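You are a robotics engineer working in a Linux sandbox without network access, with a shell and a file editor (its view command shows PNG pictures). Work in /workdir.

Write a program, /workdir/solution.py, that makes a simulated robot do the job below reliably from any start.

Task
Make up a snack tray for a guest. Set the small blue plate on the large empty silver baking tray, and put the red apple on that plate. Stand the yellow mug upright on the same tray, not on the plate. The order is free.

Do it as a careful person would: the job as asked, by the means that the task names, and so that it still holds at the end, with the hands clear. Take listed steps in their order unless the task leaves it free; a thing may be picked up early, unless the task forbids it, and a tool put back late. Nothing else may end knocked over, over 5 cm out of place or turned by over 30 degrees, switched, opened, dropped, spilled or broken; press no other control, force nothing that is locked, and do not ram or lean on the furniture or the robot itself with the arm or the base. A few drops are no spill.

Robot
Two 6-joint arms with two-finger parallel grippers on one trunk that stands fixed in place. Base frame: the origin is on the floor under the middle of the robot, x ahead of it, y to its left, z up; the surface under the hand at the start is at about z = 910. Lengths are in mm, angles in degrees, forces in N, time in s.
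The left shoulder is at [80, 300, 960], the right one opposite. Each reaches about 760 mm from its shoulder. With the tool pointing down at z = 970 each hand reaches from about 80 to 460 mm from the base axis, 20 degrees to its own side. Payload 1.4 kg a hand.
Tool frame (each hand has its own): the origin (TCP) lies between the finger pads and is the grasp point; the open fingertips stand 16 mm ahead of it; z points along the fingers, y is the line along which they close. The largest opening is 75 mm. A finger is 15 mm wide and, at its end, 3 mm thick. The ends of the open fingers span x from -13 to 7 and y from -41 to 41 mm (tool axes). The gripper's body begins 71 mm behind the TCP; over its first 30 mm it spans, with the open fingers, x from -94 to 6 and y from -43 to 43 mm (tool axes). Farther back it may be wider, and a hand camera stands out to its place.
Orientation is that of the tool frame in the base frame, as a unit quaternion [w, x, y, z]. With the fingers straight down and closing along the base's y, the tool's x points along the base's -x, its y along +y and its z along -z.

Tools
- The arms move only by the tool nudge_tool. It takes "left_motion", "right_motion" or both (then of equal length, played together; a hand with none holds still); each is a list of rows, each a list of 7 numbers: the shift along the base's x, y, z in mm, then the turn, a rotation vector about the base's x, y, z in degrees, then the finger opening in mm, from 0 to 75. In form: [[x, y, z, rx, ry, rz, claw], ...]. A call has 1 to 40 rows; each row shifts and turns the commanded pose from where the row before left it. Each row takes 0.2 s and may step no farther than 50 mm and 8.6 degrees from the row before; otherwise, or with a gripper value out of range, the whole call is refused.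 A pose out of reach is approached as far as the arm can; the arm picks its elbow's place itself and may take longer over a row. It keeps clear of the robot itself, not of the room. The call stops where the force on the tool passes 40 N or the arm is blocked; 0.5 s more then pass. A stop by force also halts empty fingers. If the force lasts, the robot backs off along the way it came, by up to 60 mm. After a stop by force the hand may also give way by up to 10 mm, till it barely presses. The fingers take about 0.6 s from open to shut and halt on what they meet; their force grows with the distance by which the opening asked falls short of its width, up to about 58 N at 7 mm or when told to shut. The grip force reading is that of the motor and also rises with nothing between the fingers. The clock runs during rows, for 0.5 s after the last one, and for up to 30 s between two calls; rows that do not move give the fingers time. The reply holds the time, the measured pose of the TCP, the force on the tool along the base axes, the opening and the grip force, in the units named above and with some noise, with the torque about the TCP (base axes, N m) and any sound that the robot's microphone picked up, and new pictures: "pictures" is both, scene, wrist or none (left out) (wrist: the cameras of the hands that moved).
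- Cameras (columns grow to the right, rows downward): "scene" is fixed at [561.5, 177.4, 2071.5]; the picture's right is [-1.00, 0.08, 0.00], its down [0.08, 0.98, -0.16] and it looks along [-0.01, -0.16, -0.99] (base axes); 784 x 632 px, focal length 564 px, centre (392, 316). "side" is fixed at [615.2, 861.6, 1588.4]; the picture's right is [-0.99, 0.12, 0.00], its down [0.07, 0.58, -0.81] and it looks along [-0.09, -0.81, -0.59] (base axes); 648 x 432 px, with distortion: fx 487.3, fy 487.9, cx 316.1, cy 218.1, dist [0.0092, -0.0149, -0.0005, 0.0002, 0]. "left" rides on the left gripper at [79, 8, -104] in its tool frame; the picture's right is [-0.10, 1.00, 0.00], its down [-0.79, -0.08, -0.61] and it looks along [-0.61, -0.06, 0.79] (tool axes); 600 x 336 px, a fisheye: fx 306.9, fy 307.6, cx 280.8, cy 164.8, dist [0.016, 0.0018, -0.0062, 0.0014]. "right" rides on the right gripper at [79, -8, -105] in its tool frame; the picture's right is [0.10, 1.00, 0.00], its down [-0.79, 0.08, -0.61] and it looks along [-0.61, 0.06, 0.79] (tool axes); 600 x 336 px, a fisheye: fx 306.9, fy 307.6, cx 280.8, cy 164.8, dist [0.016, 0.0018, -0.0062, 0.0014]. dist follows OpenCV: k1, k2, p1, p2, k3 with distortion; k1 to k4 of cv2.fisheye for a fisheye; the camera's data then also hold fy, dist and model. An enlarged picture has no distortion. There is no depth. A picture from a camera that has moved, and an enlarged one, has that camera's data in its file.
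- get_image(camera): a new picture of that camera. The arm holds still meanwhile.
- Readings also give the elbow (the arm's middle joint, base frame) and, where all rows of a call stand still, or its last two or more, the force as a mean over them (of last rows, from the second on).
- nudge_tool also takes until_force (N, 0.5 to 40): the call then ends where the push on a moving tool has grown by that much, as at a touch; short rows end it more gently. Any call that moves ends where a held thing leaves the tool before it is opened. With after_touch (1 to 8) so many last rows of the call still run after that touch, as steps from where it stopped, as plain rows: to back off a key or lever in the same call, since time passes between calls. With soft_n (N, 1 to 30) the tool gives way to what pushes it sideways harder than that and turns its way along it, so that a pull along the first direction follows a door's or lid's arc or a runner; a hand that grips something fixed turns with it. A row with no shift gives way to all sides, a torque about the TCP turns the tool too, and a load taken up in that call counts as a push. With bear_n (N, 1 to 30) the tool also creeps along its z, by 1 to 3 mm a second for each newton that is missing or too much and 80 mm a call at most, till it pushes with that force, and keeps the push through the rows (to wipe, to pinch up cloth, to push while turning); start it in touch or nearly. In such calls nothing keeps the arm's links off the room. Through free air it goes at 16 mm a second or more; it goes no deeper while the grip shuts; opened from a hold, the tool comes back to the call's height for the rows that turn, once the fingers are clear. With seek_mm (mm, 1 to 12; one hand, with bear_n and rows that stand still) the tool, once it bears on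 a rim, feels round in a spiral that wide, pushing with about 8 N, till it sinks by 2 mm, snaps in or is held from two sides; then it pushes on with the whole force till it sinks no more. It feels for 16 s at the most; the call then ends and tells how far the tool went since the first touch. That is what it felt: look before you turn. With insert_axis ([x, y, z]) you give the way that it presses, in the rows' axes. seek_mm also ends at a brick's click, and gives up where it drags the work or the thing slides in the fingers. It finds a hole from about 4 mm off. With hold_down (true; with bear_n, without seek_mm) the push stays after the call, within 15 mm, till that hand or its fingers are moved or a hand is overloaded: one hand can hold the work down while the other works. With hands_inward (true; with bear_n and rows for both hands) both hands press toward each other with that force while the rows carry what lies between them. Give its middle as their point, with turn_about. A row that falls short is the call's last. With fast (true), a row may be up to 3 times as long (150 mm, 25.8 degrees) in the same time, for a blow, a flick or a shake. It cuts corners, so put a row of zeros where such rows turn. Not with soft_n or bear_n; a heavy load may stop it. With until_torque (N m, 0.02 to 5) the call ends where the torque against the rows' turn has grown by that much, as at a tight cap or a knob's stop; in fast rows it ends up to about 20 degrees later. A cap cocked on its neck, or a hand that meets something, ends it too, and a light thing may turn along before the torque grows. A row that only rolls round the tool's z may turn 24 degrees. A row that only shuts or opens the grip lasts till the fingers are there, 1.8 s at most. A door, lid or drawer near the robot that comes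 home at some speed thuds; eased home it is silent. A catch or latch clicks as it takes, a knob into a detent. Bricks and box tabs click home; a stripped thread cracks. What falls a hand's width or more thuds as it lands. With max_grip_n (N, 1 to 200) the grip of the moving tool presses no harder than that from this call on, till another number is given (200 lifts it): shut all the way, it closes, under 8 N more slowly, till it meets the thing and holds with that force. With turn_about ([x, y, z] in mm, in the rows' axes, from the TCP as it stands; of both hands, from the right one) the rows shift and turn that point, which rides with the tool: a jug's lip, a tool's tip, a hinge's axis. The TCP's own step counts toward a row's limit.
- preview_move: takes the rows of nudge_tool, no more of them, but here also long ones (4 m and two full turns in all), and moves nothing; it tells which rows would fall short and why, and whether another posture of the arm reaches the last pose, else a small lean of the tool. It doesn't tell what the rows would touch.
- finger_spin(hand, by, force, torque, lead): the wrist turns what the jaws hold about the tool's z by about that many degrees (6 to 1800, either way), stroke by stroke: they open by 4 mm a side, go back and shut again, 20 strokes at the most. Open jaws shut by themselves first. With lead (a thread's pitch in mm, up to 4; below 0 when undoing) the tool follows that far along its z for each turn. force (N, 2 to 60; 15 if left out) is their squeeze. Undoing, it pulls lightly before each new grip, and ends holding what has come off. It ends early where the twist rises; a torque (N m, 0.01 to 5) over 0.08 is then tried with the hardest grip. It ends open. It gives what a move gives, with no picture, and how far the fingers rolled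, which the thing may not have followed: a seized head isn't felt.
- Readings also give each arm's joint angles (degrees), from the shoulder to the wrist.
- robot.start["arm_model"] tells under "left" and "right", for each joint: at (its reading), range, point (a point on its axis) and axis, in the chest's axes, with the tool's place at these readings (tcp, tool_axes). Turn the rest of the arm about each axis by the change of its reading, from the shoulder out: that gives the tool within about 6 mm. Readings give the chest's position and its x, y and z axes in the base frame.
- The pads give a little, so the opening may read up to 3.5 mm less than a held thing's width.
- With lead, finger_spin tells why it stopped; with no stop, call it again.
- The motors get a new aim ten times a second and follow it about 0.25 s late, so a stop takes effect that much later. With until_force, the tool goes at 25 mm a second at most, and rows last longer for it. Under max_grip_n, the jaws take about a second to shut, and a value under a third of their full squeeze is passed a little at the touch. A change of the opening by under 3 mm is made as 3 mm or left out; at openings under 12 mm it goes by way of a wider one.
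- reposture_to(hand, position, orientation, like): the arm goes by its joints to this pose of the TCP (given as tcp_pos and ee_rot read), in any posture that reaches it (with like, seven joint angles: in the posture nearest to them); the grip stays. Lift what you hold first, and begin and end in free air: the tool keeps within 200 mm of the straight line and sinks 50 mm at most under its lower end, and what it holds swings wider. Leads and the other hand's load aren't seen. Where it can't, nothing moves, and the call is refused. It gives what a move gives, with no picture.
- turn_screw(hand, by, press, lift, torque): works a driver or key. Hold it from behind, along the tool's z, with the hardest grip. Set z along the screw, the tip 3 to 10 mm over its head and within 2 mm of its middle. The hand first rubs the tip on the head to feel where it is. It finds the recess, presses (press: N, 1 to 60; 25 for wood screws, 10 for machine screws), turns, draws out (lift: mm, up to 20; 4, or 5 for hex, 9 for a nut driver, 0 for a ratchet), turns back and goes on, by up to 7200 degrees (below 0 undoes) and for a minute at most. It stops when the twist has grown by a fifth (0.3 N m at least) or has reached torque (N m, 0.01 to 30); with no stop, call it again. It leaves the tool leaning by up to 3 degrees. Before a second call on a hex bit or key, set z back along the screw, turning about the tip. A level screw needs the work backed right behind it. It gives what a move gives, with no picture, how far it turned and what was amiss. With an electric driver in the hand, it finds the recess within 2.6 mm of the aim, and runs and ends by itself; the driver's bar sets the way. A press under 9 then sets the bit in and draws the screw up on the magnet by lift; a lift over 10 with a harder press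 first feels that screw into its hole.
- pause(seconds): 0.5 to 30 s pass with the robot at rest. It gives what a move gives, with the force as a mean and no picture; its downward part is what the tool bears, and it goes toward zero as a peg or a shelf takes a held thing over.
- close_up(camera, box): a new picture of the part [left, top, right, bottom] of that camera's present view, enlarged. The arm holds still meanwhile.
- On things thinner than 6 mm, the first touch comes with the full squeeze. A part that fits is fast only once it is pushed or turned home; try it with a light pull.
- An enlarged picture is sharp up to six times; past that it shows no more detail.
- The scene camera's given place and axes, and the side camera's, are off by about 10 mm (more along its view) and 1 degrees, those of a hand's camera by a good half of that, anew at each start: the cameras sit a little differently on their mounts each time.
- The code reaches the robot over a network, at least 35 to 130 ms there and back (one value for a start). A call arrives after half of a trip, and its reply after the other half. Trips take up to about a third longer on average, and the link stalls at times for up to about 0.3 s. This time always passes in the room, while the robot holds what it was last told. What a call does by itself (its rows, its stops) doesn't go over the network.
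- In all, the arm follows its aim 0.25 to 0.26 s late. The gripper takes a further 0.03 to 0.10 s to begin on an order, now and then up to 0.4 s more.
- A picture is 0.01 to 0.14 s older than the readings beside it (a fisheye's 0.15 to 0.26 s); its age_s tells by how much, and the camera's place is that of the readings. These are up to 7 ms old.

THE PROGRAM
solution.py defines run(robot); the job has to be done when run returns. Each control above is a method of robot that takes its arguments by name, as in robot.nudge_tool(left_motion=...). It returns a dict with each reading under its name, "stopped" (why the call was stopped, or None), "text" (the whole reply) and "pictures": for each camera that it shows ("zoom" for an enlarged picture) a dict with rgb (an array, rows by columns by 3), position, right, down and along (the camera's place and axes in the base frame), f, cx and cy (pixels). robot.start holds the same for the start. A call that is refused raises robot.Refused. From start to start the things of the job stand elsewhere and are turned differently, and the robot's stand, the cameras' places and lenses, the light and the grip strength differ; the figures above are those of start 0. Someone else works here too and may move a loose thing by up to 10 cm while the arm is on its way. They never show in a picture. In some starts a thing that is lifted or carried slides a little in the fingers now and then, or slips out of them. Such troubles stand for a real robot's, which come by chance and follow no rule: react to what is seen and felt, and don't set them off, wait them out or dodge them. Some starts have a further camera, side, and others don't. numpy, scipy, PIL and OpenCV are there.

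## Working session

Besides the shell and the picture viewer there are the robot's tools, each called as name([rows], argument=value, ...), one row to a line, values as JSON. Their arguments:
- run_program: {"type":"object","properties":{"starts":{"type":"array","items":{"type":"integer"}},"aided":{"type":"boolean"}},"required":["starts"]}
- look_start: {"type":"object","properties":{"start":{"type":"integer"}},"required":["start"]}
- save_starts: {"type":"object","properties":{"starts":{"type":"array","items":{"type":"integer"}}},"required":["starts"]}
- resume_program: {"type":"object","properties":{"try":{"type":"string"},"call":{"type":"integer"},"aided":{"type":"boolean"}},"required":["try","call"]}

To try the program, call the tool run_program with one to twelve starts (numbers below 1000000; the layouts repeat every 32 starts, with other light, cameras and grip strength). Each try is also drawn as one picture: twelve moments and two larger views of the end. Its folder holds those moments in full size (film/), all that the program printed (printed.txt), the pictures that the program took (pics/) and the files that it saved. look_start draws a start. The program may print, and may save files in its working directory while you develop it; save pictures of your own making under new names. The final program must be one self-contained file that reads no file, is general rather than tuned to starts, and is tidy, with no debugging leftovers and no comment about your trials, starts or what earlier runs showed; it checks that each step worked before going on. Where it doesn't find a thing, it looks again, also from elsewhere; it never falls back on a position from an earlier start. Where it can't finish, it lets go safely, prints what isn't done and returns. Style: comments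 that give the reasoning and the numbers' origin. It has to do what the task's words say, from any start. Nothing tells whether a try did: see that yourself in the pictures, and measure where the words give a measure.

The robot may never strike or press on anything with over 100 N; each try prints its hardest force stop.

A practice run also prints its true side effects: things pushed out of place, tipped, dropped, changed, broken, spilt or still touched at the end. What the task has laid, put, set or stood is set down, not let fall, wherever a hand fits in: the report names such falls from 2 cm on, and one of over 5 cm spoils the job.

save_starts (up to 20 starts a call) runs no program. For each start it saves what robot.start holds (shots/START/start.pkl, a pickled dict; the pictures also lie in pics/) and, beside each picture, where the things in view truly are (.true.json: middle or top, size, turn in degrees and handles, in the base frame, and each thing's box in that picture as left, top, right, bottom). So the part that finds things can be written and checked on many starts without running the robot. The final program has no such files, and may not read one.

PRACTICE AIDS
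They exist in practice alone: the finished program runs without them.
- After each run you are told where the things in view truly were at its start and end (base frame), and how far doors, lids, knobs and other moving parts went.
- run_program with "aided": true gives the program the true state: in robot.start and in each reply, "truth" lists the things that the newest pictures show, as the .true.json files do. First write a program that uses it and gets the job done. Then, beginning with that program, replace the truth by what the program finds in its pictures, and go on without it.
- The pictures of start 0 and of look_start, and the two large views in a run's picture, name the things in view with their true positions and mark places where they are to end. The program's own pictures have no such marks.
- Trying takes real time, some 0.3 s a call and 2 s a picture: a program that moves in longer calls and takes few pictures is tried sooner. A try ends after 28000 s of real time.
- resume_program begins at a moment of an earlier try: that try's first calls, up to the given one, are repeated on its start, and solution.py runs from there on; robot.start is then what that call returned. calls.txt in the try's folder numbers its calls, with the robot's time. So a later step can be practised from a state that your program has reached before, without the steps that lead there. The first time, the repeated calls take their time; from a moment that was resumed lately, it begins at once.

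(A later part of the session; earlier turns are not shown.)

```bash
cd /workdir; cat dev/p6_plan.py
```

```text
# The opening on the way to a thing and from it: the plate's leaves its lower finger clear of the surface, the
# mug's leaves 17 mm to either side of its wall.
OPENINGS = {PLATE: 20.0, MUG: 40.0, APPLE: OPEN}
# Openings that mean a hold: the 5 to 7 mm of the crockery and the apple's 64 to 67, less what the pads give.
HELD_WIDTHS = {PLATE: (1.5, 12.0), MUG: (1.5, 16.0), APPLE: (30.0, 72.0)}
# Distances before the grasp at which the hand looks; at the last one the fingertips are just short of the thing.
LOOKS = {PLATE: (85, 40, 22), MUG: (80, 42), APPLE: (85, 48, 22)}
# Room left under a carried thing: about as much as it can sink in the grip before it leaves the fingers.
# With the tray's 18 mm rim that keeps it under the 50 mm from which a fall does harm.
HEADROOM = {PLATE: 22.0, MUG: 28.0, APPLE: 18.0}
STRETCH = 130.0     # a load is looked at again after this far at most
# (radius, height) rings of each thing's lower side; the first is the ring it stands on.
UNDERSIDES = {PLATE: [(45, 0), (60, 8), (75, 16)], APPLE: [(12, 0), (26, 10), (33, 28)], MUG: [(37, 0), (40, 45)]}


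class Table:
    """What stands on the worktop, as one camera sees it."""

    def __init__(self, tray, things, clutter=(), floor=TOP):
        self.tray, self.things, self.clutter, self.floor = tray, things, np.reshape(clutter, (-1, 4)), floor

    def shifted(self, offset):
        """The same as a camera sees it that finds everything so much farther on."""
        return Table(self.tray.shifted(offset), {s: t.shifted(offset) for s, t in self.things.items()},
                     self.clutter + [offset[0], offset[1], 0, offset[2]], self.floor + offset[2])

    def without(self, shape):
        return Table(self.tray, {s: t for s, t in self.things.items() if s is not shape}, self.clutter, self.floor)

    def depth(self, points):
        """How far points lie inside the tray's outer edge."""
        return tray_depth((points - self.tray.foot) @ self.tray.R)

    def cylinders(self):
        """Upright cylinders (x, y, radius, top) that hold everything but the tray."""
        rows = [(*t.foot[:2], s.radius, t.foot[2] + s.surface[:, 2].max()) for s, t in self.things.items()]
        if MUG in self.things:
            mug = self.things[MUG]
            rows += [(*(mug.foot + r * mug.R[:, 0])[:2], 10.0, mug.foot[2] + HANDLE[0, 1] + 6) for r in (52, 67)]
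        return np.concatenate([np.reshape(rows, (-1, 4)), self.clutter])

    def gap(self, points, slack=0.0):
        """Distance from each point to the nearest thing, the tray's rim or the worktop (taken `slack` lower)."""

        def to_block(beside, above):
            return np.hypot(np.maximum(beside, 0), np.maximum(above, 0)) + np.minimum(np.maximum(beside, above), 0)

        flat = points.reshape(-1, 3)
        depth, height = self.depth(flat), flat[:, 2] - self.floor
        gap = np.minimum(to_block(np.maximum(-depth, depth - TRAY_WALL), height - TRAY_SIZE[2]), height + slack)
        if PLATE in self.things:        # a dish, so that fingers may reach into it
            plate = self.things[PLATE].foot
            out = apart(flat, plate)
            top = plate[2] + np.interp(out, [UNDERSIDES[PLATE][0][0], PLATE.radius], [PLATE_FLOOR, 19])
            gap = np.minimum(gap, to_block(out - PLATE.radius, flat[:, 2] - top))
        for x, y, radius, top in self.without(PLATE).cylinders():
            near = np.flatnonzero((flat[:, 2] < top + 100) & (np.abs(flat[:, 1] - y) < radius + 100))
            beside = np.hypot(flat[near, 0] - x, flat[near, 1] - y) - radius
            gap[near] = np.minimum(gap[near], to_block(beside, flat[near, 2] - top))
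        return gap.reshape(points.shape[:-1])


class Load:
    """A thing in the hand: its foot and orientation in the tool frame."""

    def __init__(self, thing, p, R):
        self.shape, self.foot, self.axes = thing.shape, R.T @ (thing.foot - p), R.T @ thing.R

    def at(self, p, R):
        """Where the thing is with the tool at this pose."""
        return Sighting(self.shape, p + R @ self.foot, R @ self.axes)

    def underside(self):
        """Points (tool frame) that would touch first when it is carried."""
        ring = heading(np.arange(0, 360, 20.0))
        points = np.concatenate([r * ring + h * UP for r, h in UNDERSIDES[self.shape]])
        if self.shape is MUG:
            points = np.concatenate([points, [(r + 5, 0, h - 5) for r, h in HANDLE[3:]]])
        return self.foot + points @ self.axes.T


def shortfall(value, wanted):
    """Cost of having less than a wanted margin: 0 with all of it, 1 with none, steeply more below none."""
    return (np.maximum(wanted - value, 0) / wanted) ** 2 + 2.0 * np.maximum(-value, 0)


def clearance(arm, p, R, width, table, slack=0.0):
    """For each tool pose, the least distance from the hand and arm to anything on the worktop."""
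    middles, radii = hand_balls(width, arm.sign)
    hand = p[:, None] + middles @ R.transpose(0, 2, 1)
    elbow, pitch, _ = arm.linkage.joints(arm.linkage.solve(p, R)[0])
    # The elbow's housing stands 65 mm out from its axis; the forearm tapers from it to 40.
    forearm = elbow[:, None] + np.linspace(0, 1, 7)[:, None] * (pitch - elbow)[:, None]
    return np.minimum((table.gap(hand, slack) - radii).min(1),
                      (table.gap(forearm) - [65, 50, 40, 40, 40, 40, 40]).min(1))


def cheapest(arm, shape, p, R, way, cost, table, wanted, keep):
    """Adds to each pose's cost its want of reach and of clearance, there and along `way`; sorts by the sum.

    The room of 14 degrees or 28 mm is for what a closer look may still change. Only the `keep` best poses by
    reach are tested for clearance. At the plate one fingertip has to come within 2 mm of the surface.
    """
    stations = [p + t * way for t in (0.0, 0.33, 0.66, 1.0)]
    cost = cost + 2 * shortfall(arm.linkage.solve(p, R)[1], 14) + shortfall(arm.linkage.solve(stations[-1], R)[1], 6)
    order = np.argsort(cost)[:keep]
    slack = 12.0 if shape is PLATE else 0.0
    gap = np.min([clearance(arm, s[order], R[order], OPENINGS[shape], table, slack) for s in stations], axis=0)
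    cost = cost[order] + 3 * shortfall(gap, wanted)
    return order[np.argsort(cost)], np.sort(cost)


class Grasp:
    """A way to take a thing: the tool's pose and way back out, relative to the thing's foot and upright."""

    def __init__(self, offset, R, way, cost):
        self.offset, self.R, self.way, self.cost = offset, R, way, cost

    def pose(self, thing, back=0.0):
        """Tool pose `back` mm before the grasp. A thing that stands flat shows the hand which way is truly up."""
        return thing.foot + thing.lean @ (self.offset + back * self.way), thing.lean @ self.R


def way_out(shape, R):
    """Direction in which the hand leaves a thing: back along the fingers, from the mug's rim more upward."""
    return unit(UP - R[..., 2]) if shape is MUG else -R[..., 2]


def view_cost(thing, cameras, table, in_vain):
    """Cost of looking at a thing from these places; in_vain: the directions from which that has failed.

    Before the apple the camera hangs low. What stands between them hides a part of its outline, and the rest then
    seems to belong to a smaller, farther one.
    """
    middle = thing.foot + thing.shape.middle
    cost = np.zeros(len(cameras))
    for direction in in_vain:       # 0.3 is 17 degrees
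        cost += np.exp(-(np.linalg.norm(unit(cameras - middle) - direction, axis=1) / 0.3) ** 2)
    if thing.shape is APPLE:
        t = np.array([0.35, 0.5, 0.65, 0.8])
        sight = cameras[:, None] + t[:, None] * (middle - cameras)[:, None]
        cost += 1.5 * np.clip(1 - table.gap(sight, slack=50) / (t * APPLE.radius), 0, 1).max(1)
    return cost


def grasps(arm, thing, table, in_vain=()):
    """Ways to take a thing, the best first; of those that hold it alike only the best."""
    ahead = bearing(thing.foot - arm.linkage.foot)
    shape = thing.shape
    if shape is PLATE:
        # The rim is a cone that slopes by 30 degrees: one finger goes under it at that slope, 18 mm deep and
        # 5 mm below it. The pads' middle is 5 mm off the TCP, and a rim that is held off its middle rolls.
        yaw, tilt, roll = combinations(ahead + np.arange(-70, 71, 7.0), [60.0], [-90.0, 90.0])
        R = tool_axes(yaw, tilt, roll)
        across = R[..., 1] * np.sign(R[:, 2:, 1])
        offset = -75 * heading(yaw) + 17 * UP + 3 * R[..., 2] + (OPENINGS[PLATE] / 2 - 5) * across + 5 * R[..., 0]
        # The camera is best on the robot's inner side, where nothing tall stands.
        cost, kind = ((yaw - ahead) / 70) ** 2 + 0.3 * (R[:, 1, 0] * arm.sign > 0), roll
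    elif shape is MUG:
        # The mug is wider than the fingers open, so they pinch its wall where it runs along their tilt, with the
        # tips 24 mm below the rim. The inner finger's edges then meet the rim evenly on both sides.
        yaw, tilt, side = combinations(ahead + np.arange(-70, 71, 10.0), np.arange(10, 59, 4.0), [-1.0, 1.0])
        R = tool_axes(yaw, tilt, 0 * yaw)
        middle = 24 * (np.tan(np.radians(45 - tilt)) - np.tan(np.radians(tilt))) / 2
        offset = 38 * heading(yaw + 90 * side) + (92 - 24) * UP - 0.7 * middle[:, None] * heading(yaw) - 15 * R[..., 2]
        from_handle = np.abs(wrap(yaw + 90 * side - bearing(thing.R[:, 0])))
        cost = ((yaw - ahead) / 100) ** 2 + ((tilt - 20) / 30) ** 2 + shortfall(from_handle - 35, 40)
        kind = 2 * tilt + side
    else:
        # The apple is 64 to 67 mm wide and the fingers open 75: the pads go round its middle. At full stretch the
        # fingertips, 15 mm ahead of the TCP, do; a roll then swings the camera out from under the hand.
        yaw, tilt, roll, short = combinations(ahead + np.arange(-60, 61, 10.0), np.arange(22, 71, 3.0),
                                              np.arange(-40, 41, 10.0), [-3.0, 5.0, 12.0])
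        R = tool_axes(yaw, tilt, roll)
        offset = 31 * UP + np.interp(short, [-3, 12], [6, -3])[:, None] * R[..., 0] - short[:, None] * R[..., 2]
        cost = ((yaw - ahead) / 120) ** 2 + ((tilt - 25) / 80) ** 2 + (roll / 90) ** 2 + ((short + 3) / 14) ** 2
        kind = tilt
    way = way_out(shape, R)
    # Up to 7 degrees, a lean is the error of the arm's readings, which the worktop shares.
    lean = thing.lean if thing.tilt > 7 else np.eye(3)
    p, back, others = thing.foot + offset @ lean.T, LOOKS[shape][0] * way, table.without(shape)
    cost = cost + view_cost(thing, p + back + lean @ R @ CAMERA, others, in_vain)
    order, cost = cheapest(arm, shape, p, lean @ R, back, cost, others, 14, keep=2000)
    firsts = np.sort(np.unique(kind[order], return_index=True)[1])
    return [Grasp(offset[order[k]], R[order[k]], way[order[k]], cost[k]) for k in firsts]


def tray_spots(table, least_depth):
    """Places on the tray's floor, 10 mm apart, at least so far inside its outer edge."""
    x, y = combinations(np.arange(-190, 191, 10.0), np.arange(-130, 131, 10.0))
    spots = table.tray.foot + np.column_stack([x, y, np.full(x.size, TRAY_FLOOR)]) @ table.tray.R.T
    return spots[table.depth(spots) >= least_depth]


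def mug_spot_cost(table, spots, plates, shoulder, apple_follows):
    """Cost of the mug at each spot (columns) with the plate at each of its places (rows).

    It should have 30 mm to the plate and to the tray's wall, twice what the aim may be off. Beyond 470 mm from
    the shoulder the hand can't stay steep enough for a firm pinch.
    """
    beside = apart(spots, plates[:, None]) - PLATE.radius - MUG.radius
    cost = (2 * shortfall(beside - 6, 30) + 2 * shortfall(table.depth(spots) - TRAY_WALL - MUG.radius - 4, 26)
            + (np.maximum(apart(spots, shoulder) - 470, 0) / 150) ** 2)
    if apple_follows:
        # The hand that brings the apple lies low over the 220 mm behind it, on the way and most of all at the plate.
        hindrance = 0
        for t in (0.0, 0.25, 0.5):
            apples = (plates + t * (table.things[APPLE].foot - plates))[:, None]
            toward = unit((shoulder - apples) * [1, 1, 0])
            along = np.clip(((spots - apples) * toward).sum(-1), 0, 220)
            aside = apart(spots, apples + along[..., None] * toward)
            hindrance = np.maximum(hindrance, (1 - t) * (np.maximum(110 - aside, 0) / 110) ** 2)
        cost = cost + hindrance * (1 + (apart(plates, shoulder) / 600) ** 6)[:, None]
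    return cost


def spots_for(shape, table, shoulder, apple_follows):
    """Places where a thing may be set down, and their costs; shoulder: that of the arm for the mug and apple."""
    if shape is APPLE:
        # The plate's floor is flat for 45 mm round its middle, so the apple may stand a little toward the arm.
        plate = table.things[PLATE].foot
        off = np.array([0.0, 8.0, 16.0])
        return plate + PLATE_FLOOR * UP + off[:, None] * unit((shoulder - plate) * [1, 1, 0]), (off / 22) ** 2
    mug_spots = tray_spots(table, TRAY_WALL + MUG.radius + 6)
    if shape is MUG:
        plate = table.things[PLATE].foot if PLATE in table.things else table.tray.foot
        spots, cost = mug_spots, mug_spot_cost(table, mug_spots, plate[None], shoulder, apple_follows)[0]
    else:
        # The plate has to leave a good spot for the mug, and to lie where the apple can easily be brought.
        spots = tray_spots(table, PLATE.radius + 14)
        cost = (1.5 * shortfall(table.depth(spots) - PLATE.radius - 10, 30)
                + (np.maximum(apart(spots, shoulder) - 560, 0) / 100) ** 2
                + mug_spot_cost(table, mug_spots, spots, shoulder, apple_follows).min(1))
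    for x, y, radius, _ in table.without(shape).without(PLATE).cylinders():
        cost = cost + 2 * shortfall(apart(spots, np.array([x, y, 0])) - radius - shape.radius - 5, 20)
    best = np.argsort(cost)[:40]
    return spots[best], cost[best]


def placing(arm, load, spots, spot_cost, table, last=None):
    """The best tool pose at which the load stands on one of the spots, and its cost; last: the pose chosen before."""
    shape = load.shape
    # The tool's orientation with the load upright and the fingers pointing along the base's x.
    upright = load.axes.T
    upright = turn([0, 0, -bearing(upright[:, 2])]) @ upright
    # Leaning the load (its far side down) lifts the hand off the tray's rim; it rocks flat as it is let go.
    # The mug may have a drink in it, so its lean costs most; the apple can't leave the dish.
    leans, banks, tolerated = {PLATE: ([0.0, 3, 6, 9, 12], [0.0], 14), MUG: ([-12.0, -6, 0, 6, 12], [0.0], 6),
                               APPLE: (np.arange(-18, 25, 6.0), np.arange(-24, 25, 12.0), 18)}[shape]
    spot, swing, lean, bank = combinations(np.arange(len(spots)), np.arange(-70, 71, 7.0), leans, banks)
    yaw = bearing((spots[spot] - arm.linkage.foot).T) + swing
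    R = turn(yaw[:, None] * UP) @ turn(np.column_stack([bank, lean, 0 * lean])) @ upright
    slant = np.hypot(lean, bank)
    p = spots[spot] + UNDERSIDES[shape][0][0] * np.sin(np.radians(slant))[:, None] * UP - R @ load.foot
    cost = spot_cost[spot] + (swing / 110) ** 2 + (slant / tolerated) ** 2
    if last is not None:        # small changes of the picture shouldn't send the hand to and fro
        cost = cost + np.minimum(apart(p, last[0]) / 100 + np.linalg.norm(R - last[1], axis=(1, 2)) / 2, 0.6)
    if shape is MUG:
        handle = spots[spot] + (HANDLE[:, 0].max() + 5) * R @ load.axes[:, 0]
        cost = cost + shortfall(table.depth(handle) + 15, 35)
        for x, y, radius, _ in table.cylinders():
            cost = cost + shortfall(apart(handle, np.array([x, y, 0])) - radius - 5, 20)
    order, cost = cheapest(arm, shape, p, R, 50 * way_out(shape, R), cost, table, 8 if shape is PLATE else 14, keep=600)
    return (p[order[0]], R[order[0]]), cost[0]


def at_level(arm, pose, z):
    """A pose brought to height z, or the nearest to that within reach."""
    return arm.linkage.nearest(np.append(pose[0][:2], z), pose[1])


def route(arm, goal, table):
    """The lowest way of an empty hand to a pose that clears the things on the worktop: up, across and down."""
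    best = (-np.inf, None)
    for level in max(arm.p[2], goal[0][2]) + np.arange(0, 120, 10.0):
        a, b = at_level(arm, arm.pose, level), at_level(arm, goal, level)
        path = line(arm.pose, a, 35) + arm.by_joints(a, b, 45) + line(b, goal, 30)
        p, R = stacked([arm.pose] + path)
        # The 28 mm cover the cameras' error and the arm's straying; near its ends a way can't be clearer than they are.
        spare = clearance(arm, p, R, max(arm.width, arm.opening), table) - 28
        excused = np.minimum(*(min(spare[k], 0) - 2 + 0.25 * np.linalg.norm(p - p[k], axis=1) for k in (0, -1)))
        worst = (spare - np.minimum(excused, 0)).min()
        if worst >= 0:
            return path
        if worst > best[0] + 1:
            best = (worst, path)
    return best[1]


def stretch(arm, load, goal, table):
    """The next part of a load's way to over `goal`, as low as it can be: poses, and whether it is the last part.

    It runs straight, so that the load stays upright, but bends aside where that saves lifting it over something.
    """
    parts = np.ceil(max(apart(arm.p, goal[0]), 1.0) / STRETCH)
    p, R = between(arm.pose, goal, 1 / parts)
    options = []
    for aside in (0.0,) if parts == 1 else (0.0, -25.0, 25.0, -50.0, 50.0):
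        end = (arm.p + turn(aside * UP) @ (p - arm.p), R)
        for level in goal[0][2] + np.arange(16, 170, 4.0):
            a, b = at_level(arm, arm.pose, level), at_level(arm, end, level)
            across = [a] + line(a, b, 22)
            ps, Rs = stacked(across)
            # 10 mm to all sides, and the rest of the headroom below.
            sunk = ps[:, None] + load.underside() @ Rs.transpose(0, 2, 1) - (HEADROOM[load.shape] - 10) * UP
            if table.gap(sunk).min() >= 10 and clearance(arm, ps, Rs, arm.width, table).min() >= 14:
                break
        options.append((max(level - goal[0][2], 45) + 0.5 * apart(b[0], goal[0]), line(arm.pose, a, 16) + across))
        if level - goal[0][2] <= 50 and aside == 0:
            break
    return min(options, key=lambda option: option[0])[1], parts == 1
```

```bash
cd /workdir; cat dev/p7_job.py
```

```text
FLAT = [10, 10, 0, 0, 0, 0]     # freedom of a thing that stands on a known level


def identify(view, shape, table, least=0.5):
    """Finds a thing anywhere on the worktop and stands it on what bears it: worktop, board, tray or plate."""
    places, freedom, from_hand = grid(*AREA, TOP), FLAT, view.model == "fisheye"
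    if from_hand:
        # That camera looks low and is some degrees off, so the thing's size has to tell how far away it is.
        # At 600 mm the apple is only 33 pixels wide, and farther things are left to the other hand.
        places, freedom = places[apart(places, view.position) < 600], [15, 15, 15, 0, 0, 0]
    thing = find(view, shape, places, freedom, least=least)
    if thing is None:
        return None
    z = TOP
    round_it = view.project(thing.foot + (shape.radius + 12) * heading(np.arange(0, 360, 15.0)))
    if shape is APPLE and PLATE in table.things and apart(thing.foot, table.things[PLATE].foot) < 60:
        z = table.things[PLATE].foot[2] + PLATE_FLOOR
    elif table.depth(thing.foot) > 0:
        z += TRAY_FLOOR
    elif is_dark(view, np.median(sample(view.light, round_it))):
        z += BOARD
    if not from_hand:
        thing = fit_outline(view, Sighting(shape, view.on_level(view.project(thing.foot), z), thing.R), FLAT, (4, 3))
    if shape is MUG:
        thing = turned_to_handle(view, thing)
    return thing.shifted((z - thing.foot[2]) * UP)


def locate(view, expected, within, lean):
    """A thing as a hand's camera sees it, up to `within` mm and about `lean` degrees from as expected, or None."""
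    shape = expected.shape
    lean = 0 if shape is APPLE else lean        # its outline is too round to show one
    if within <= 30:
        seen = fit_outline(view, expected, [8, 8, 8, lean, lean, 0], (8, 5, 4, 3, 3))
        if seen.matched >= 0.6 and seen.visible >= 0.3:
            return seen
    # An error of some degrees in the arm's readings makes the worktop seem up to 25 mm off its height.
    places = [grid(expected.foot - within, expected.foot + within, expected.foot[2] + dz) for dz in (-24, -12, 0, 12)]
    return find(view, shape, np.concatenate(places), [12, 12, 12, lean, lean, 0], expected.R)


def locate_held(view, held, p, R):
    """A held thing as the hand's camera sees it, or None: it can only turn about the grip or slide down the pads."""
    down = unit(R[2, 1] * R[:, 1] - UP)
    fits = [fit_outline(view, held.shifted(slide * down), [2, 2, 2, 5, 5, 0], (8, 5, 4, 3, 3), pivot=p)
            for slide in (0, 10, 20)]
    # Glare and the mug's stripes give edges too, so a slide has to fit clearly better, and any fit well.
    best = max(fits, key=lambda fit: fit.matched + 0.15 * (fit is fits[0]))
    return best if best.matched >= 0.75 else None


class Job:
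    """Surveys the worktop, and takes one thing after the other to its place until none is missing."""

    def __init__(self, robot):
        self.robot = robot
        self.arms = [Arm(robot, "left"), Arm(robot, "right")]
        self.rises = {}             # by how much each fixed camera stands higher than stated
        self.table = None           # as the scene camera sees it
        self.offsets = []           # every measure so far of where a hand finds a thing, less where that camera does
        self.in_vain = []           # every look of a hand that failed: at which place, and from which direction
        self.mug_first = False      # whether the mug has to go before the apple

    # ---- Looking

    def overview(self, camera="scene"):
        """A picture of a fixed camera. The tray's known size tells once how high that camera really is."""
        view = View(self.robot.get_image(camera=camera)["pictures"][camera])
        if camera not in self.rises:
            tray = find_tray(view, 6)
            if tray is not None:
                self.rises[camera] = TOP - tray.foot[2]
        view.position[2] += self.rises.get(camera, 0.0)
        return view

    def views(self):
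        """Pictures of the worktop from ever more places; swinging an arm also uncovers what it may have hidden."""
        yield self.overview()
        if "side" in self.robot.start["pictures"]:
            yield self.overview("side")
        for arm in self.arms:
            for swing in (0, -30, 60):
                self.park(arm, swing)
                yield self.overview()
                view = arm.look()
                view.position -= arm.offset
                yield view
            self.park(arm)

    def survey(self):
        """Finds the tray and the three things afresh; what one picture doesn't show is sought in the next."""
        table = None
        for view in self.views():
            tray = None if view.model == "fisheye" else find_tray(view)
            if table is None and tray is not None:
                table, first = Table(tray, {}), view
            elif tray is not None:
                view.position += table.tray.foot - tray.foot        # the cameras are to agree on the tray
            if table is None:
                continue
            for shape in (PLATE, MUG, APPLE):
                if shape not in table.things:
                    # The later pictures are slanted and show more of the room, so they have to fit better,
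                    # though from the side the mug's stripes and handle break a third of its outline.
                    thing = identify(view, shape, table, 0.5 if view is first else 0.58 if shape is MUG else 0.7)
                    if thing is not None:
                        table.things[shape] = thing
            if len(table.things) == 3:
                break
        if table is None:
            raise Trouble("the tray is not to be seen")
        self.table = Table(table.tray, table.things, find_clutter(first, table.things))
        for arm in self.arms:
            self.park(arm)

    def refresh(self, held=None):
        """Notes what has been moved, with an arm in the way: what is hidden is taken to stand where it stood."""
        view, table = self.overview(), self.table
        tray = find_tray(view)

        def better(new, old):
            return new.matched > fit_outline(view, old, [2, 2, 0, 0, 0, 0.5], (4,)).matched + 0.15

        # A hidden part shifts a fit by a few millimetres, so only more than 12 count as a move; 100 is the most.
        if tray is not None:
            rim = tray.foot + TRAY.surface @ tray.R.T
            if table.depth(rim).min() < -12 and better(tray, table.tray):
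                table.tray = tray
        for shape, old in table.without(held).things.items():
            thing = identify(view, shape, table)
            if thing is not None and 12 < apart(thing.foot, old.foot) < 120 and better(thing, old):
                table.things[shape] = thing
        return view

    def seen_by(self, arm):
        """The worktop in the terms of this arm's readings."""
        return self.table.shifted(arm.offset)

    def agrees(self, arm, seen):
        """Takes a hand's sighting as the measure of that arm's offset, unless the thing may have been moved unseen.

        Most of an offset is the scene camera's error, so it is alike for both arms and all places to some 20 mm.
        One that is unlike all earlier ones is believed only when a second attempt gives it again.
        """
        offset = seen.foot - self.table.things[seen.shape].foot
        believed = not self.offsets or apart(np.array(self.offsets), offset).min() < 30
        self.offsets.append(offset)
        if believed:
            arm.offset = offset
        return believed

    def lose_sight(self, arm, shape):
        """Ends an attempt after a failed look. If the thing hasn't been moved, the next one comes from elsewhere."""
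        middle = self.table.things[shape].foot + shape.middle
        self.in_vain.append((middle, unit(arm.p + arm.R @ CAMERA - arm.offset - middle)))
        raise Trouble(f"the {shape.name} is not seen where it was")

    def missing(self):
        """The things that are not yet where they belong; each must be clear of any rim by a few millimetres."""
        if self.table is None:
            return [PLATE, APPLE, MUG]
        plate, apple, mug = (self.table.things.get(shape) for shape in (PLATE, APPLE, MUG))
        done = {
            PLATE: plate is not None and self.table.depth(plate.foot) > PLATE.radius + 7,
            APPLE: apple is not None and plate is not None and apart(apple.foot, plate.foot) < 45,
            # The mug is only recognised by its round, open mouth, so one that is found stands upright.
            MUG: mug is not None and self.table.depth(mug.foot) > MUG.radius + TRAY_WALL - 3
            and (plate is None or apart(mug.foot, plate.foot) > PLATE.radius + MUG.radius + 2),
        }
        return [shape for shape, ok in done.items() if not ok]

    # ---- Planning

    def arms_for(self, shape):
        """Both arms, the one nearer to the thing first."""
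        return sorted(self.arms, key=lambda arm: apart(arm.linkage.foot, self.table.things[shape].foot))

    def spots(self, arm, shape, table):
        """Places for a thing, and their costs. The plate's has to suit the arm that brings the other two."""
        others = [other for other in (APPLE, MUG) if other in self.table.things]
        if shape is PLATE and others:
            arm = self.arms_for(others[0])[0]
        return spots_for(shape, table, arm.linkage.foot, self.mug_first)

    def plan(self, arm, thing, table):
        """The grasp that is best for taking a thing and setting it down, and the cost of both."""
        others = table.without(thing.shape)
        spots = self.spots(arm, thing.shape, others)
        foot = self.table.things[thing.shape].foot
        in_vain = [direction for place, direction in self.in_vain if apart(place, foot) < 12]
        best = (None, np.inf)
        for grasp in grasps(arm, thing, table, in_vain):
            if grasp.cost < best[1]:
                cost = grasp.cost + placing(arm, Load(thing, *grasp.pose(thing)), *spots, others)[1]
                best = min(best, (grasp, cost), key=lambda option: option[1])
        return best

    def next_thing(self, todo):
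        """The plate comes first, then the apple, unless the mug is in the way of the arm that takes or carries it."""
        self.mug_first = False
        if APPLE in todo and MUG in todo:
            arm = self.arms_for(APPLE)[0]
            table = self.seen_by(arm)
            apple, goal = table.things[APPLE], table.tray if PLATE in todo else table.things[PLATE]
            table = table.without(APPLE)
            grasp = grasps(arm, apple, table.without(MUG))[0]
            p, R = grasp.pose(apple)
            swing = bearing(goal.foot - arm.linkage.foot) - bearing(apple.foot - arm.linkage.foot)
            path = (line(grasp.pose(apple, LOOKS[APPLE][0]), (p, R), 20)
                    + line((p + 25 * UP, R), (p + goal.foot - apple.foot + 25 * UP, turn(swing * UP) @ R), 20))
            hindered, free = (clearance(arm, *stacked(path), OPEN, t) for t in (table, table.without(MUG)))
            self.mug_first = bool(np.any(hindered < np.minimum(free, 20)))
        return PLATE if PLATE in todo else MUG if self.mug_first else todo[0]

    def choose_arm(self, shape):
        """The arm on the thing's side, or the other one if that is much better placed; and its grasp."""
        options = []
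        for arm in self.arms_for(shape):
            table = self.seen_by(arm)
            options.append((arm, *self.plan(arm, table.things[shape], table)))
            if options[-1][2] < 4:      # from about 4 on, some margin is wholly used up
                break
        return min(options, key=lambda option: option[2])[:2]

    # ---- Moving

    def park(self, arm, swing=30):
        """Folds an arm back behind the worktop's edge, swung outward, with its camera facing the worktop."""
        goal = arm.linkage.pose([swing * arm.sign, -35, 112, 70, 0, 0])
        if np.linalg.norm(arm.p - goal[0]) > 25:
            arm.follow(route(arm, goal, self.seen_by(arm)) if self.table else arm.by_joints(arm.pose, goal, 45))

    def prepare(self):
        """Parks both arms, and on the way finds out where their cameras sit."""
        for arm in self.arms:
            # A hand may begin below the worktop's edge: it goes straight up, to over the mug's height.
            arm.follow(line(arm.pose, (np.append(arm.p[:2], max(arm.p[2], TOP + 105)), arm.R), 35))
            views = [View(self.robot.start["pictures"][arm.side]), arm.picture()]
            for swing in (30, 0, -20):      # the dark fingers need a light background in some of the pictures
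                self.park(arm, swing)
                views.append(arm.picture())
                if arm.calibrate(views) > 0.4:
                    break
            self.park(arm)

    def approach(self, arm, shape, grasp):
        """Brings the hand before a thing, and plans anew with what its camera shows; returns grasp and sighting."""
        table = self.seen_by(arm)
        arm.opening = OPENINGS[shape]
        p, R = grasp.pose(table.things[shape], LOOKS[shape][0])
        arm.follow(route(arm, at_level(arm, (p, R), p[2] + 20), table))     # higher: the arm's error isn't known yet
        self.refresh()
        expected = self.seen_by(arm).things[shape]
        # A thing that lies across the tray's rim leans by up to 14 degrees.
        seen = locate(arm.look(), expected, 70, 8 if abs(table.depth(expected.foot)) < shape.radius else 2.5)
        if seen is None or not self.agrees(arm, seen):
            self.lose_sight(arm, shape)
        table = self.seen_by(arm)
        grasp = self.plan(arm, seen, table)[0]
        arm.follow(route(arm, arm.linkage.nearest(*grasp.pose(seen, LOOKS[shape][0])), table))
        return grasp, seen

    def pick(self, arm, shape, grasp):
        """Takes a thing and lifts it a little; returns how it lies in the hand."""
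        grasp, seen = self.approach(arm, shape, grasp)
        for back in LOOKS[shape]:
            arm.settle(*grasp.pose(seen, back), within=4 if back > 60 else 1.5)
            last, seen = seen, locate(arm.look(), seen, 24, 2.5)
            if seen is None or apart(seen.foot, last.foot) > 18:      # twice what two looks differ by
                self.lose_sight(arm, shape)
        self.agrees(arm, seen)
        arm.settle(*grasp.pose(seen, LOOKS[shape][-1]))
        arm.settle(*grasp.pose(seen), step=12, tries=2)
        load = Load(seen, *arm.pose)
        # Crockery is held off its middle and needs the full grip; 30 N is twenty times the apple's weight.
        arm.grip(0.0, max_grip_n=30 if shape is APPLE else 200)
        if not self.holds(arm, shape):
            raise Trouble(f"the {shape.name} was missed")
        arm.relax()
        arm.settle(arm.p + 25 * UP, arm.R, within=4, step=15, tries=4)
        return self.check_load(arm, load)

    def holds(self, arm, shape):
        """Whether the thing is in the fingers. Where its loss ends a move, they haven't yet had the time to shut."""
        lost = "left the tool" in (arm.reply["stopped"] or "")
        return arm.opening == 0 and not lost and HELD_WIDTHS[shape][0] < arm.width < HELD_WIDTHS[shape][1]

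    def check_load(self, arm, load):
        """Makes sure that the load is still held; returns how it lies now.

        The fingers hide too much of the apple to tell, but it is round and can only lie between them.
        """
        seen = None if load.shape is APPLE else locate_held(arm.look(), load.at(*arm.pose), *arm.pose)
        if not self.holds(arm, load.shape):
            raise Trouble(f"the {load.shape.name} has slipped out")
        return load if seen is None else Load(seen, *arm.pose)

    def take_bearings(self, arm, load):
        """Near the tray, notes what has been moved, and measures the arm's offset there if the load is in sight."""
        held = load.at(*arm.pose)
        foot = held.foot - arm.offset
        # The hand hides much of the load; a third of its outline still places it to 5 mm.
        seen = find(self.refresh(load.shape), load.shape, grid(foot - 70, foot + 70, foot[2]), FLAT, held.R, 0.35)
        if seen is not None and (seen.matched > 0.5 or apart(seen.foot, foot) < 25):
            arm.offset = held.foot - seen.foot
            self.offsets.append(arm.offset)

    def deliver(self, arm, load):
        """Carries a load to its place, choosing that anew after every look, and sets it down."""
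        goal, arrived = None, False
        for _ in range(12):
            table = self.seen_by(arm).without(load.shape)
            goal = placing(arm, load, *self.spots(arm, load.shape, table), table, goal)[0]
            if arrived and apart(arm.p, goal[0]) < 25 and np.linalg.norm(turn_between(arm.R, goal[1])) < 12:
                break
            path, arrived = stretch(arm, load, goal, table)
            arm.follow(path)
            load = self.check_load(arm, load)
            if apart(arm.p, goal[0]) < 1.2 * STRETCH:
                self.take_bearings(arm, load)
        else:
            raise Trouble(f"the {load.shape.name} can't be brought to its place")
        arm.settle(*at_level(arm, goal, arm.p[2]), within=3)
        arm.settle(*at_level(arm, goal, goal[0][2] + 22), within=3)
        self.lower(arm, *goal)
        self.table.things[load.shape] = load.at(*arm.pose).shifted(-arm.offset)
        self.let_go(arm, load.shape)

    def lower(self, arm, p, R):
        """Goes down in steps of 6 mm until the load stands; p: where that is expected.

        The force readings are too rough for these light things, but the soft arm stays behind its command when
        they touch. Friction alone can hold it for two steps, so well above p it takes four to be sure.
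        """
        heights, stalled = [arm.p[2]], 0
        while stalled < (2 if arm.p[2] < p[2] + 14 else 4):
            if len(heights) > 30:
                raise Trouble("nothing was felt under the load")
            arm.follow([at_level(arm, (p, R), heights[0] - 6 * len(heights))], learn=False)
            stalled = stalled + 1 if heights[-1] - arm.p[2] < 1.8 else 0
            heights.append(arm.p[2])
        arm.relax()

    def let_go(self, arm, shape):
        """Opens the hand and draws it back."""
        arm.grip(OPENINGS[shape])
        way = way_out(shape, arm.R)
        if shape is PLATE:      # flatter at first, so that the lower finger doesn't lift the rim
            arm.follow(line(arm.pose, (arm.p + 24 * unit(way * [1, 1, 0.75]), arm.R), 10))
        arm.follow(line(arm.pose, (arm.p + 60 * way, arm.R), 15))

    def recover(self, arm, shape):
        """After a trouble, sets down what the hand may still hold and takes the arm out of the way."""
        for step in (lambda: self.holds(arm, shape) and self.lower(arm, arm.p - 60 * UP, arm.R),
                     lambda: self.let_go(arm, shape), lambda: self.park(arm)):
            try:
                step()
            except Trouble as trouble:
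                print("While backing off:", trouble)

    def work(self):
        """Goes on until nothing is missing, or nothing more can be done about it."""
        self.prepare()
        attempts = {PLATE: 0, APPLE: 0, MUG: 0}
        # What has slipped out may lean on a rim, which doesn't show from above: it is set down anew wherever it lies.
        dropped = set()
        while True:
            self.survey()
            if not self.missing():      # it has to last: an apple that is still rolling shows in a second look
                self.robot.pause(seconds=2)
                self.survey()
            missing = self.missing()
            # Seven attempts allow for a thing being moved, missed and dropped; the apple needs the plate in place.
            todo = [shape for shape, count in attempts.items()
                    if (shape in missing or shape in dropped) and shape in self.table.things and count < 7]
            if APPLE in todo and PLATE in missing and PLATE not in todo:
                todo.remove(APPLE)
            if not todo:
                return
            shape = self.next_thing(todo)
            attempts[shape] += 1
            if shape is PLATE and APPLE not in missing:     # the apple rides along, so it is no obstacle
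                del self.table.things[APPLE]
                self.mug_first = False
            arm, grasp = self.choose_arm(shape)
            try:
                self.deliver(arm, self.pick(arm, shape, grasp))
                dropped.discard(shape)
                self.park(arm)
            except Trouble as trouble:
                print("Looking again:", trouble)
                if arm.opening == 0 and not self.holds(arm, shape):
                    dropped.add(shape)
                self.recover(arm, shape)


def run(robot):
    """Does the job and prints how it stands at the end."""
    job = Job(robot)
    try:
        job.work()
    except Trouble as trouble:      # only comes from looking and parking, with empty hands
        print("Giving up:", trouble)
    places = {PLATE: "the plate is not on the tray", APPLE: "the apple is not on the plate",
              MUG: "the mug does not stand on the tray"}
    missing = [places[shape] for shape in job.missing()]
    print("Not done: " + "; ".join(missing) + "." if missing else "The snack tray is made up.")
```

```bash
cd /workdir; cat dev/lib.py; cat dev/t_plan.py; python3 - <<'E'
import pickle
s=pickle.load(open('shots/16/start.pkl','rb'))
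import pprint; pprint.pprint(s['arm_model']['left'])
print(s['chest position'])
E
cat dev/x_dev.py; cat dev/x_drop2.py
```

```text
import os,pickle,sys,json,time
exec(''.join(open('/workdir/dev/'+f).read() for f in sorted(os.listdir('/workdir/dev')) if f.startswith('p') and f[1].isdigit() and f.endswith('.py')))
sys.path.insert(0,'/workdir/dev')
from mont import mont
np.set_printoptions(precision=1, suppress=True, linewidth=170)
def draw(im,view,shape,fit,col=(0,255,0),k=1):
    if fit is None: return
    pts,_=shape.edges(view,fit.foot,fit.R,60)
    for u in view.project(fit.foot+pts@fit.R.T):
        if np.all(np.abs(u)<5000): cv2.circle(im,tuple(((u+.5)*k-.5).round().astype(int).tolist()),1,col,-1)
exec(open('dev/lib.py').read())
class Rb: pass
def table_of(s):
    th={t['name']:t for t in json.load(open(f'shots/{s}/pics/000_scene.true.json'))['things']}
    def S(shape,n,z):
        t=th[n]; c=np.array([*t['centre'][:2],z])
        if shape is MUG: c=c-18*heading(t['yaw'])
        return Sighting(shape,c,turn([0,0,t['yaw']]))
    g=th['granite worktop saver']['centre']; lx,ly=g[0]+198,g[1]+770
    cl=[(lx+d,ly,22,956) for d in (-30,-10,10,30)]+[(g[0]+85,g[1]+135,33,942)]
    return Table(S(TRAY,'baking tray',910),{PLATE:S(PLATE,'small plate',924),MUG:S(MUG,'mug',910),APPLE:S(APPLE,'eating apple',910)},cl)
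tl=lambda R: np.degrees(np.arccos(-R[2,2])).round()
def one(s,force=None):
    rb=Rb(); rb.start=pickle.load(open(f'shots/{s}/start.pkl','rb')); job=Job(rb); job.table=table=table_of(s); t0=time.time()
    todo=[PLATE,APPLE,MUG]; o=f'{s}'
    while todo:
        shape=job.next_thing(todo)
        if force is not None:
            job.mug_first=force and APPLE in todo and MUG in todo; shape=PLATE if PLATE in todo else MUG if job.mug_first else todo[0]
        todo.remove(shape); arm,g=job.choose_arm(shape); th=table.things[shape]; others=table.without(shape)
        p,R=g.pose(th); load=Load(th,p,R); sl=12*(shape is PLATE)
        gap=clearance(arm,p[None],R[None],OPENINGS[shape],others,sl)[0]; room=arm.linkage.solve(p,R)[1]
        goal,c=placing(arm,load,*job.spots(arm,shape,others),others); p2,R2=goal
        gap2=clearance(arm,p2[None],R2[None],OPENINGS[shape],others,sl)[0]; room2=arm.linkage.solve(p2,R2)[1]
        arm.p,arm.R=p+25*UP,R; arm.width={PLATE:4,MUG:6,APPLE:64}[shape]; hs=[]
        for k in range(10):
            path,last=stretch(arm,load,goal,others); arm.p,arm.R=path[-1]; hs.append(int(load.at(*arm.pose).foot[2]-910))
            if last: break
        new=load.at(p2,R2); table.things[shape]=Sighting(shape,new.foot,turn([0,0,bearing(new.R[:,0])]))
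        o+=f' | {arm.side[0]}{shape.name[0].upper()} c{g.cost:.1f} t{tl(R):.0f} g{gap:.0f} r{room:.0f} h{max(hs)}/{len(hs)} c{c:.1f} t{tl(R2):.0f} g{gap2:.0f} r{room2:.0f} d{table.depth(new.foot)-shape.radius:.0f}'
    return o+f" sep{apart(table.things[MUG].foot,table.things[PLATE].foot)-115:.0f} {time.time()-t0:.0f}s"
if __name__=='__main__':
    import multiprocessing as mp
    with mp.Pool(2) as P:
        for o in P.imap(one,list(map(int,sys.argv[1:]))): print(o,flush=True)
{'at': [10.94, 7.56, 0.0, 118.6, 53.36, 89.8, 11.09],
 'axis': [[0.0, 0.0, -1.0],
          [0.1899, 0.9818, 0.0],
          [0.0, 0.0, 0.0],
          [0.1899, 0.9818, 0.0],
          [0.1899, 0.9818, 0.0],
          [0.9818, -0.1898, 0.0083],
          [-0.0075, 0.0049, 1.0]],
 'point': [[60.0, 300.0, -40.9],
           [79.6, 296.2, 0.0],
           [79.6, 296.2, 0.0],
           [113.7, 289.6, 261.7],
           [342.7, 245.3, 165.6],
           [382.1, 237.7, 91.9],
           [343.6, 245.0, 56.3]],
 'range': [[-148.0, 173.0],
           [-88.0, 118.0],
           [0.0, 0.0],
           [2.0, 175.0],
           [-88.0, 88.0],
           [2.0, 178.0],
           [-118.0, 118.0]],
 'slides': [False, False, False, False, False, False, False],
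 'tcp': [300.6, 244.3, -75.0],
 'tool_axes': [[-1.0, -0.0025, -0.0075],
               [-0.0024, 1.0, -0.005],
               [0.0075, -0.0049, -1.0]]}
[0.1, -0.0, 960.2]


# ---- development hooks ----
import pickle, time as _time
np.set_printoptions(precision=1, suppress=True, linewidth=170)
LF=open('log.txt','w'); LOG=[]; NV=[0]; TRUTH={}; NOW=[0]
def log(*a): print(f'{NOW[0]:.0f}',*a,file=LF,flush=True)
NAMES={'plate':'small plate','mug':'mug','apple':'eating apple','tray':'baking tray'}
def tr(shape):
    t=TRUTH.get(NAMES[shape.name])
    return '' if not t else f"T{np.array(t['centre'])-(18*heading(t['yaw']) if shape is MUG else 0)} tilt{t['tilt']} yaw{t['yaw']:.0f}"
def snap(view,tag,*fits):
    im=view.rgb[...,::-1].copy()
    for fit in fits:
        if fit is None: continue
        pts,_=fit.shape.edges(view,fit.foot,fit.R,50)
        if fit.shape is MUG: pts=np.concatenate([pts,[(r,0,h) for r,h in HANDLE]])
        for u in view.project(fit.foot+pts@fit.R.T):
            if np.all(np.abs(u)<5000): cv2.circle(im,tuple(u.round().astype(int).tolist()),1,(0,255,0),-1)
    cv2.imwrite(f'v{NV[0]:02d}_{tag}.jpg',im); NV[0]+=1
def wrapm(cls,name,after=None,before=None):
    old=getattr(cls,name)
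    def new(*a,**k):
        if before: before(*a,**k)
        r=old(*a,**k)
        if after: after(r,*a,**k)
        return r
    setattr(cls,name,new)
def _rd(r,arm,reply):
    NOW[0]=reply['time_s']
    for t in reply.get('truth',[]): TRUTH[t['name']]=t
    extra=[l for l in reply['text'].split('\n') if any(w in l for w in ('sound','stopped','reach','heard'))and not l.startswith('truth')]
    if extra: log('   TEXT',extra)
wrapm(Arm,'_read',_rd)
wrapm(Arm,'calibrate',lambda r,a,v: log('cal',a.side,round(r,2),a.mount[0]))
LAST={}
def _look(v,a): LAST['arm']=a
wrapm(Arm,'look',_look)
def _scene(v,job,camera='scene'):
    LAST['scene']=v
    if camera!='scene': log('SIDE VIEW')
wrapm(Job,'overview',_scene)
_locate,_locate_held=locate,locate_held
def locate(v,exp,*a): return _logged(_locate,v,exp,*a)
def locate_held(v,exp,*a): return _logged(_locate_held,v,exp,*a)
def _logged(f,v,exp,*a):
    r=f(v,exp,*a); arm=LAST['arm']; snap(v,exp.shape.name,r)
    LOG.append(dict(n=NV[0]-1,shape=exp.shape.name,pic=arm.reply['pictures'][arm.side],position=v.position,axes=v.axes,hidden=v.hidden.copy(),p=arm.p,R=arm.R,width=arm.width,opening=arm.opening,foot=exp.foot,footR=exp.R,args=a,truth=dict(TRUTH),res=None if r is None else (r.foot,r.R,r.matched,r.visible)))
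    if r is None: log(f' v{NV[0]-1} locate',exp.shape.name,'NONE',tr(exp.shape))
    else: log(f' v{NV[0]-1} locate',exp.shape.name,r.foot,'d',r.foot-exp.foot,'up',r.R[:2,2]*57.3,f'm{r.matched:.2f} v{r.visible:.2f}','tool',arm.R.T@(r.foot+r.R@r.shape.middle-arm.p),f'w{arm.width}',tr(exp.shape))
    return r
def desc(t): return ' '.join([f'tray {t.tray.foot} {bearing(t.tray.R[:,0]):.0f} m{t.tray.matched:.2f}',*[f'| {s.name} {x.foot} m{x.matched:.2f}'+(f' h{bearing(x.R[:,0]):.0f}' if s is MUG else '') for s,x in t.things.items()]])
def _sv(r,job,*a,**k):
    t=job.table; snap(LAST['scene'],'scene',t.tray,*t.things.values())
    log(f'v{NV[0]-1} SURVEY',desc(t),'clutter',len(t.clutter))
wrapm(Job,'survey',_sv)
def _rf(r,job,*a):
    if desc(job.table)!=LAST['desc']:
        snap(r,'refresh',job.table.tray,*job.table.things.values()); log(f'v{NV[0]-1} CHANGED',desc(job.table))
wrapm(Job,'refresh',_rf,lambda job,*a: LAST.update(desc=desc(job.table)))
wrapm(Job,'agrees',lambda r,job,arm,seen: log('   offset',arm.offset,'' if r else 'DISAGREES'))
wrapm(Job,'take_bearings',lambda r,job,arm,*a: log('   bearings',arm.offset))
def tiltof(R): return np.degrees(np.arccos(-R[2,2])).round()
wrapm(Job,'plan',lambda g,job,arm,th,*a: log('PLAN',arm.side,th.shape.name,'mug_first',job.mug_first,'cost',round(g[0].cost,2),round(g[1],2),'tilt',tiltof(g[0].R),'yaw',round(bearing(g[0].R[:,2])),'y',g[0].R[:,1]))
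wrapm(Arm,'settle',lambda r,a,p,R,**k: np.linalg.norm(a.p-p)>3.5 and log('   settle',p,'err',a.p-p,turn_between(R,a.R),'sag',a.sag))
wrapm(Arm,'grip',lambda r,a,o,**k: log('   grip',o,a.width,a.reply[a.side+'_finger_force'],a.p))
DOWN=[]
def _fol(r,a,poses,learn=True):
    if not learn: DOWN.append(round(float(a.p[2]),1))
    elif len(poses)>6: log('   move',len(poses),'to',poses[-1][0],'tilt',tiltof(a.R),'err',a.p-poses[-1][0],'zmax',max(x[0][2] for x in poses).round())
wrapm(Arm,'follow',_fol)
wrapm(Job,'lower',lambda r,*a: (log('     down',DOWN),DOWN.clear()),lambda job,arm,p,R: log('  LOWER to',p,'tilt',tiltof(R),'yaw',round(bearing(R[:,2]))))
_init=Trouble.__init__
def _ti(self,*a): _init(self,*a); log('TROUBLE',*a)
Trouble.__init__=_ti
_run=run
def run(robot):
    try: _run(robot)
    finally: pickle.dump(LOG,open('log.pkl','wb'))

# ---- drop each thing once, over its place ----
_lower=Job.lower; DROPPED=set(); _deliver=Job.deliver
def deliver(job,arm,load): LAST['load']=load.shape; return _deliver(job,arm,load)
def lower(job,arm,p,R):
    if LAST['load'] not in DROPPED:
        DROPPED.add(LAST['load']); arm.grip(min(75,arm.width+14)); arm.follow(line(arm.pose,(arm.p+(0 if LAST['load'] is PLATE else 25)*UP-40*arm.R[:,2],arm.R),15)); arm.grip(0.0); raise Trouble('dropped')
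    return _lower(job,arm,p,R)
Job.lower=lower; Job.deliver=deliver
```

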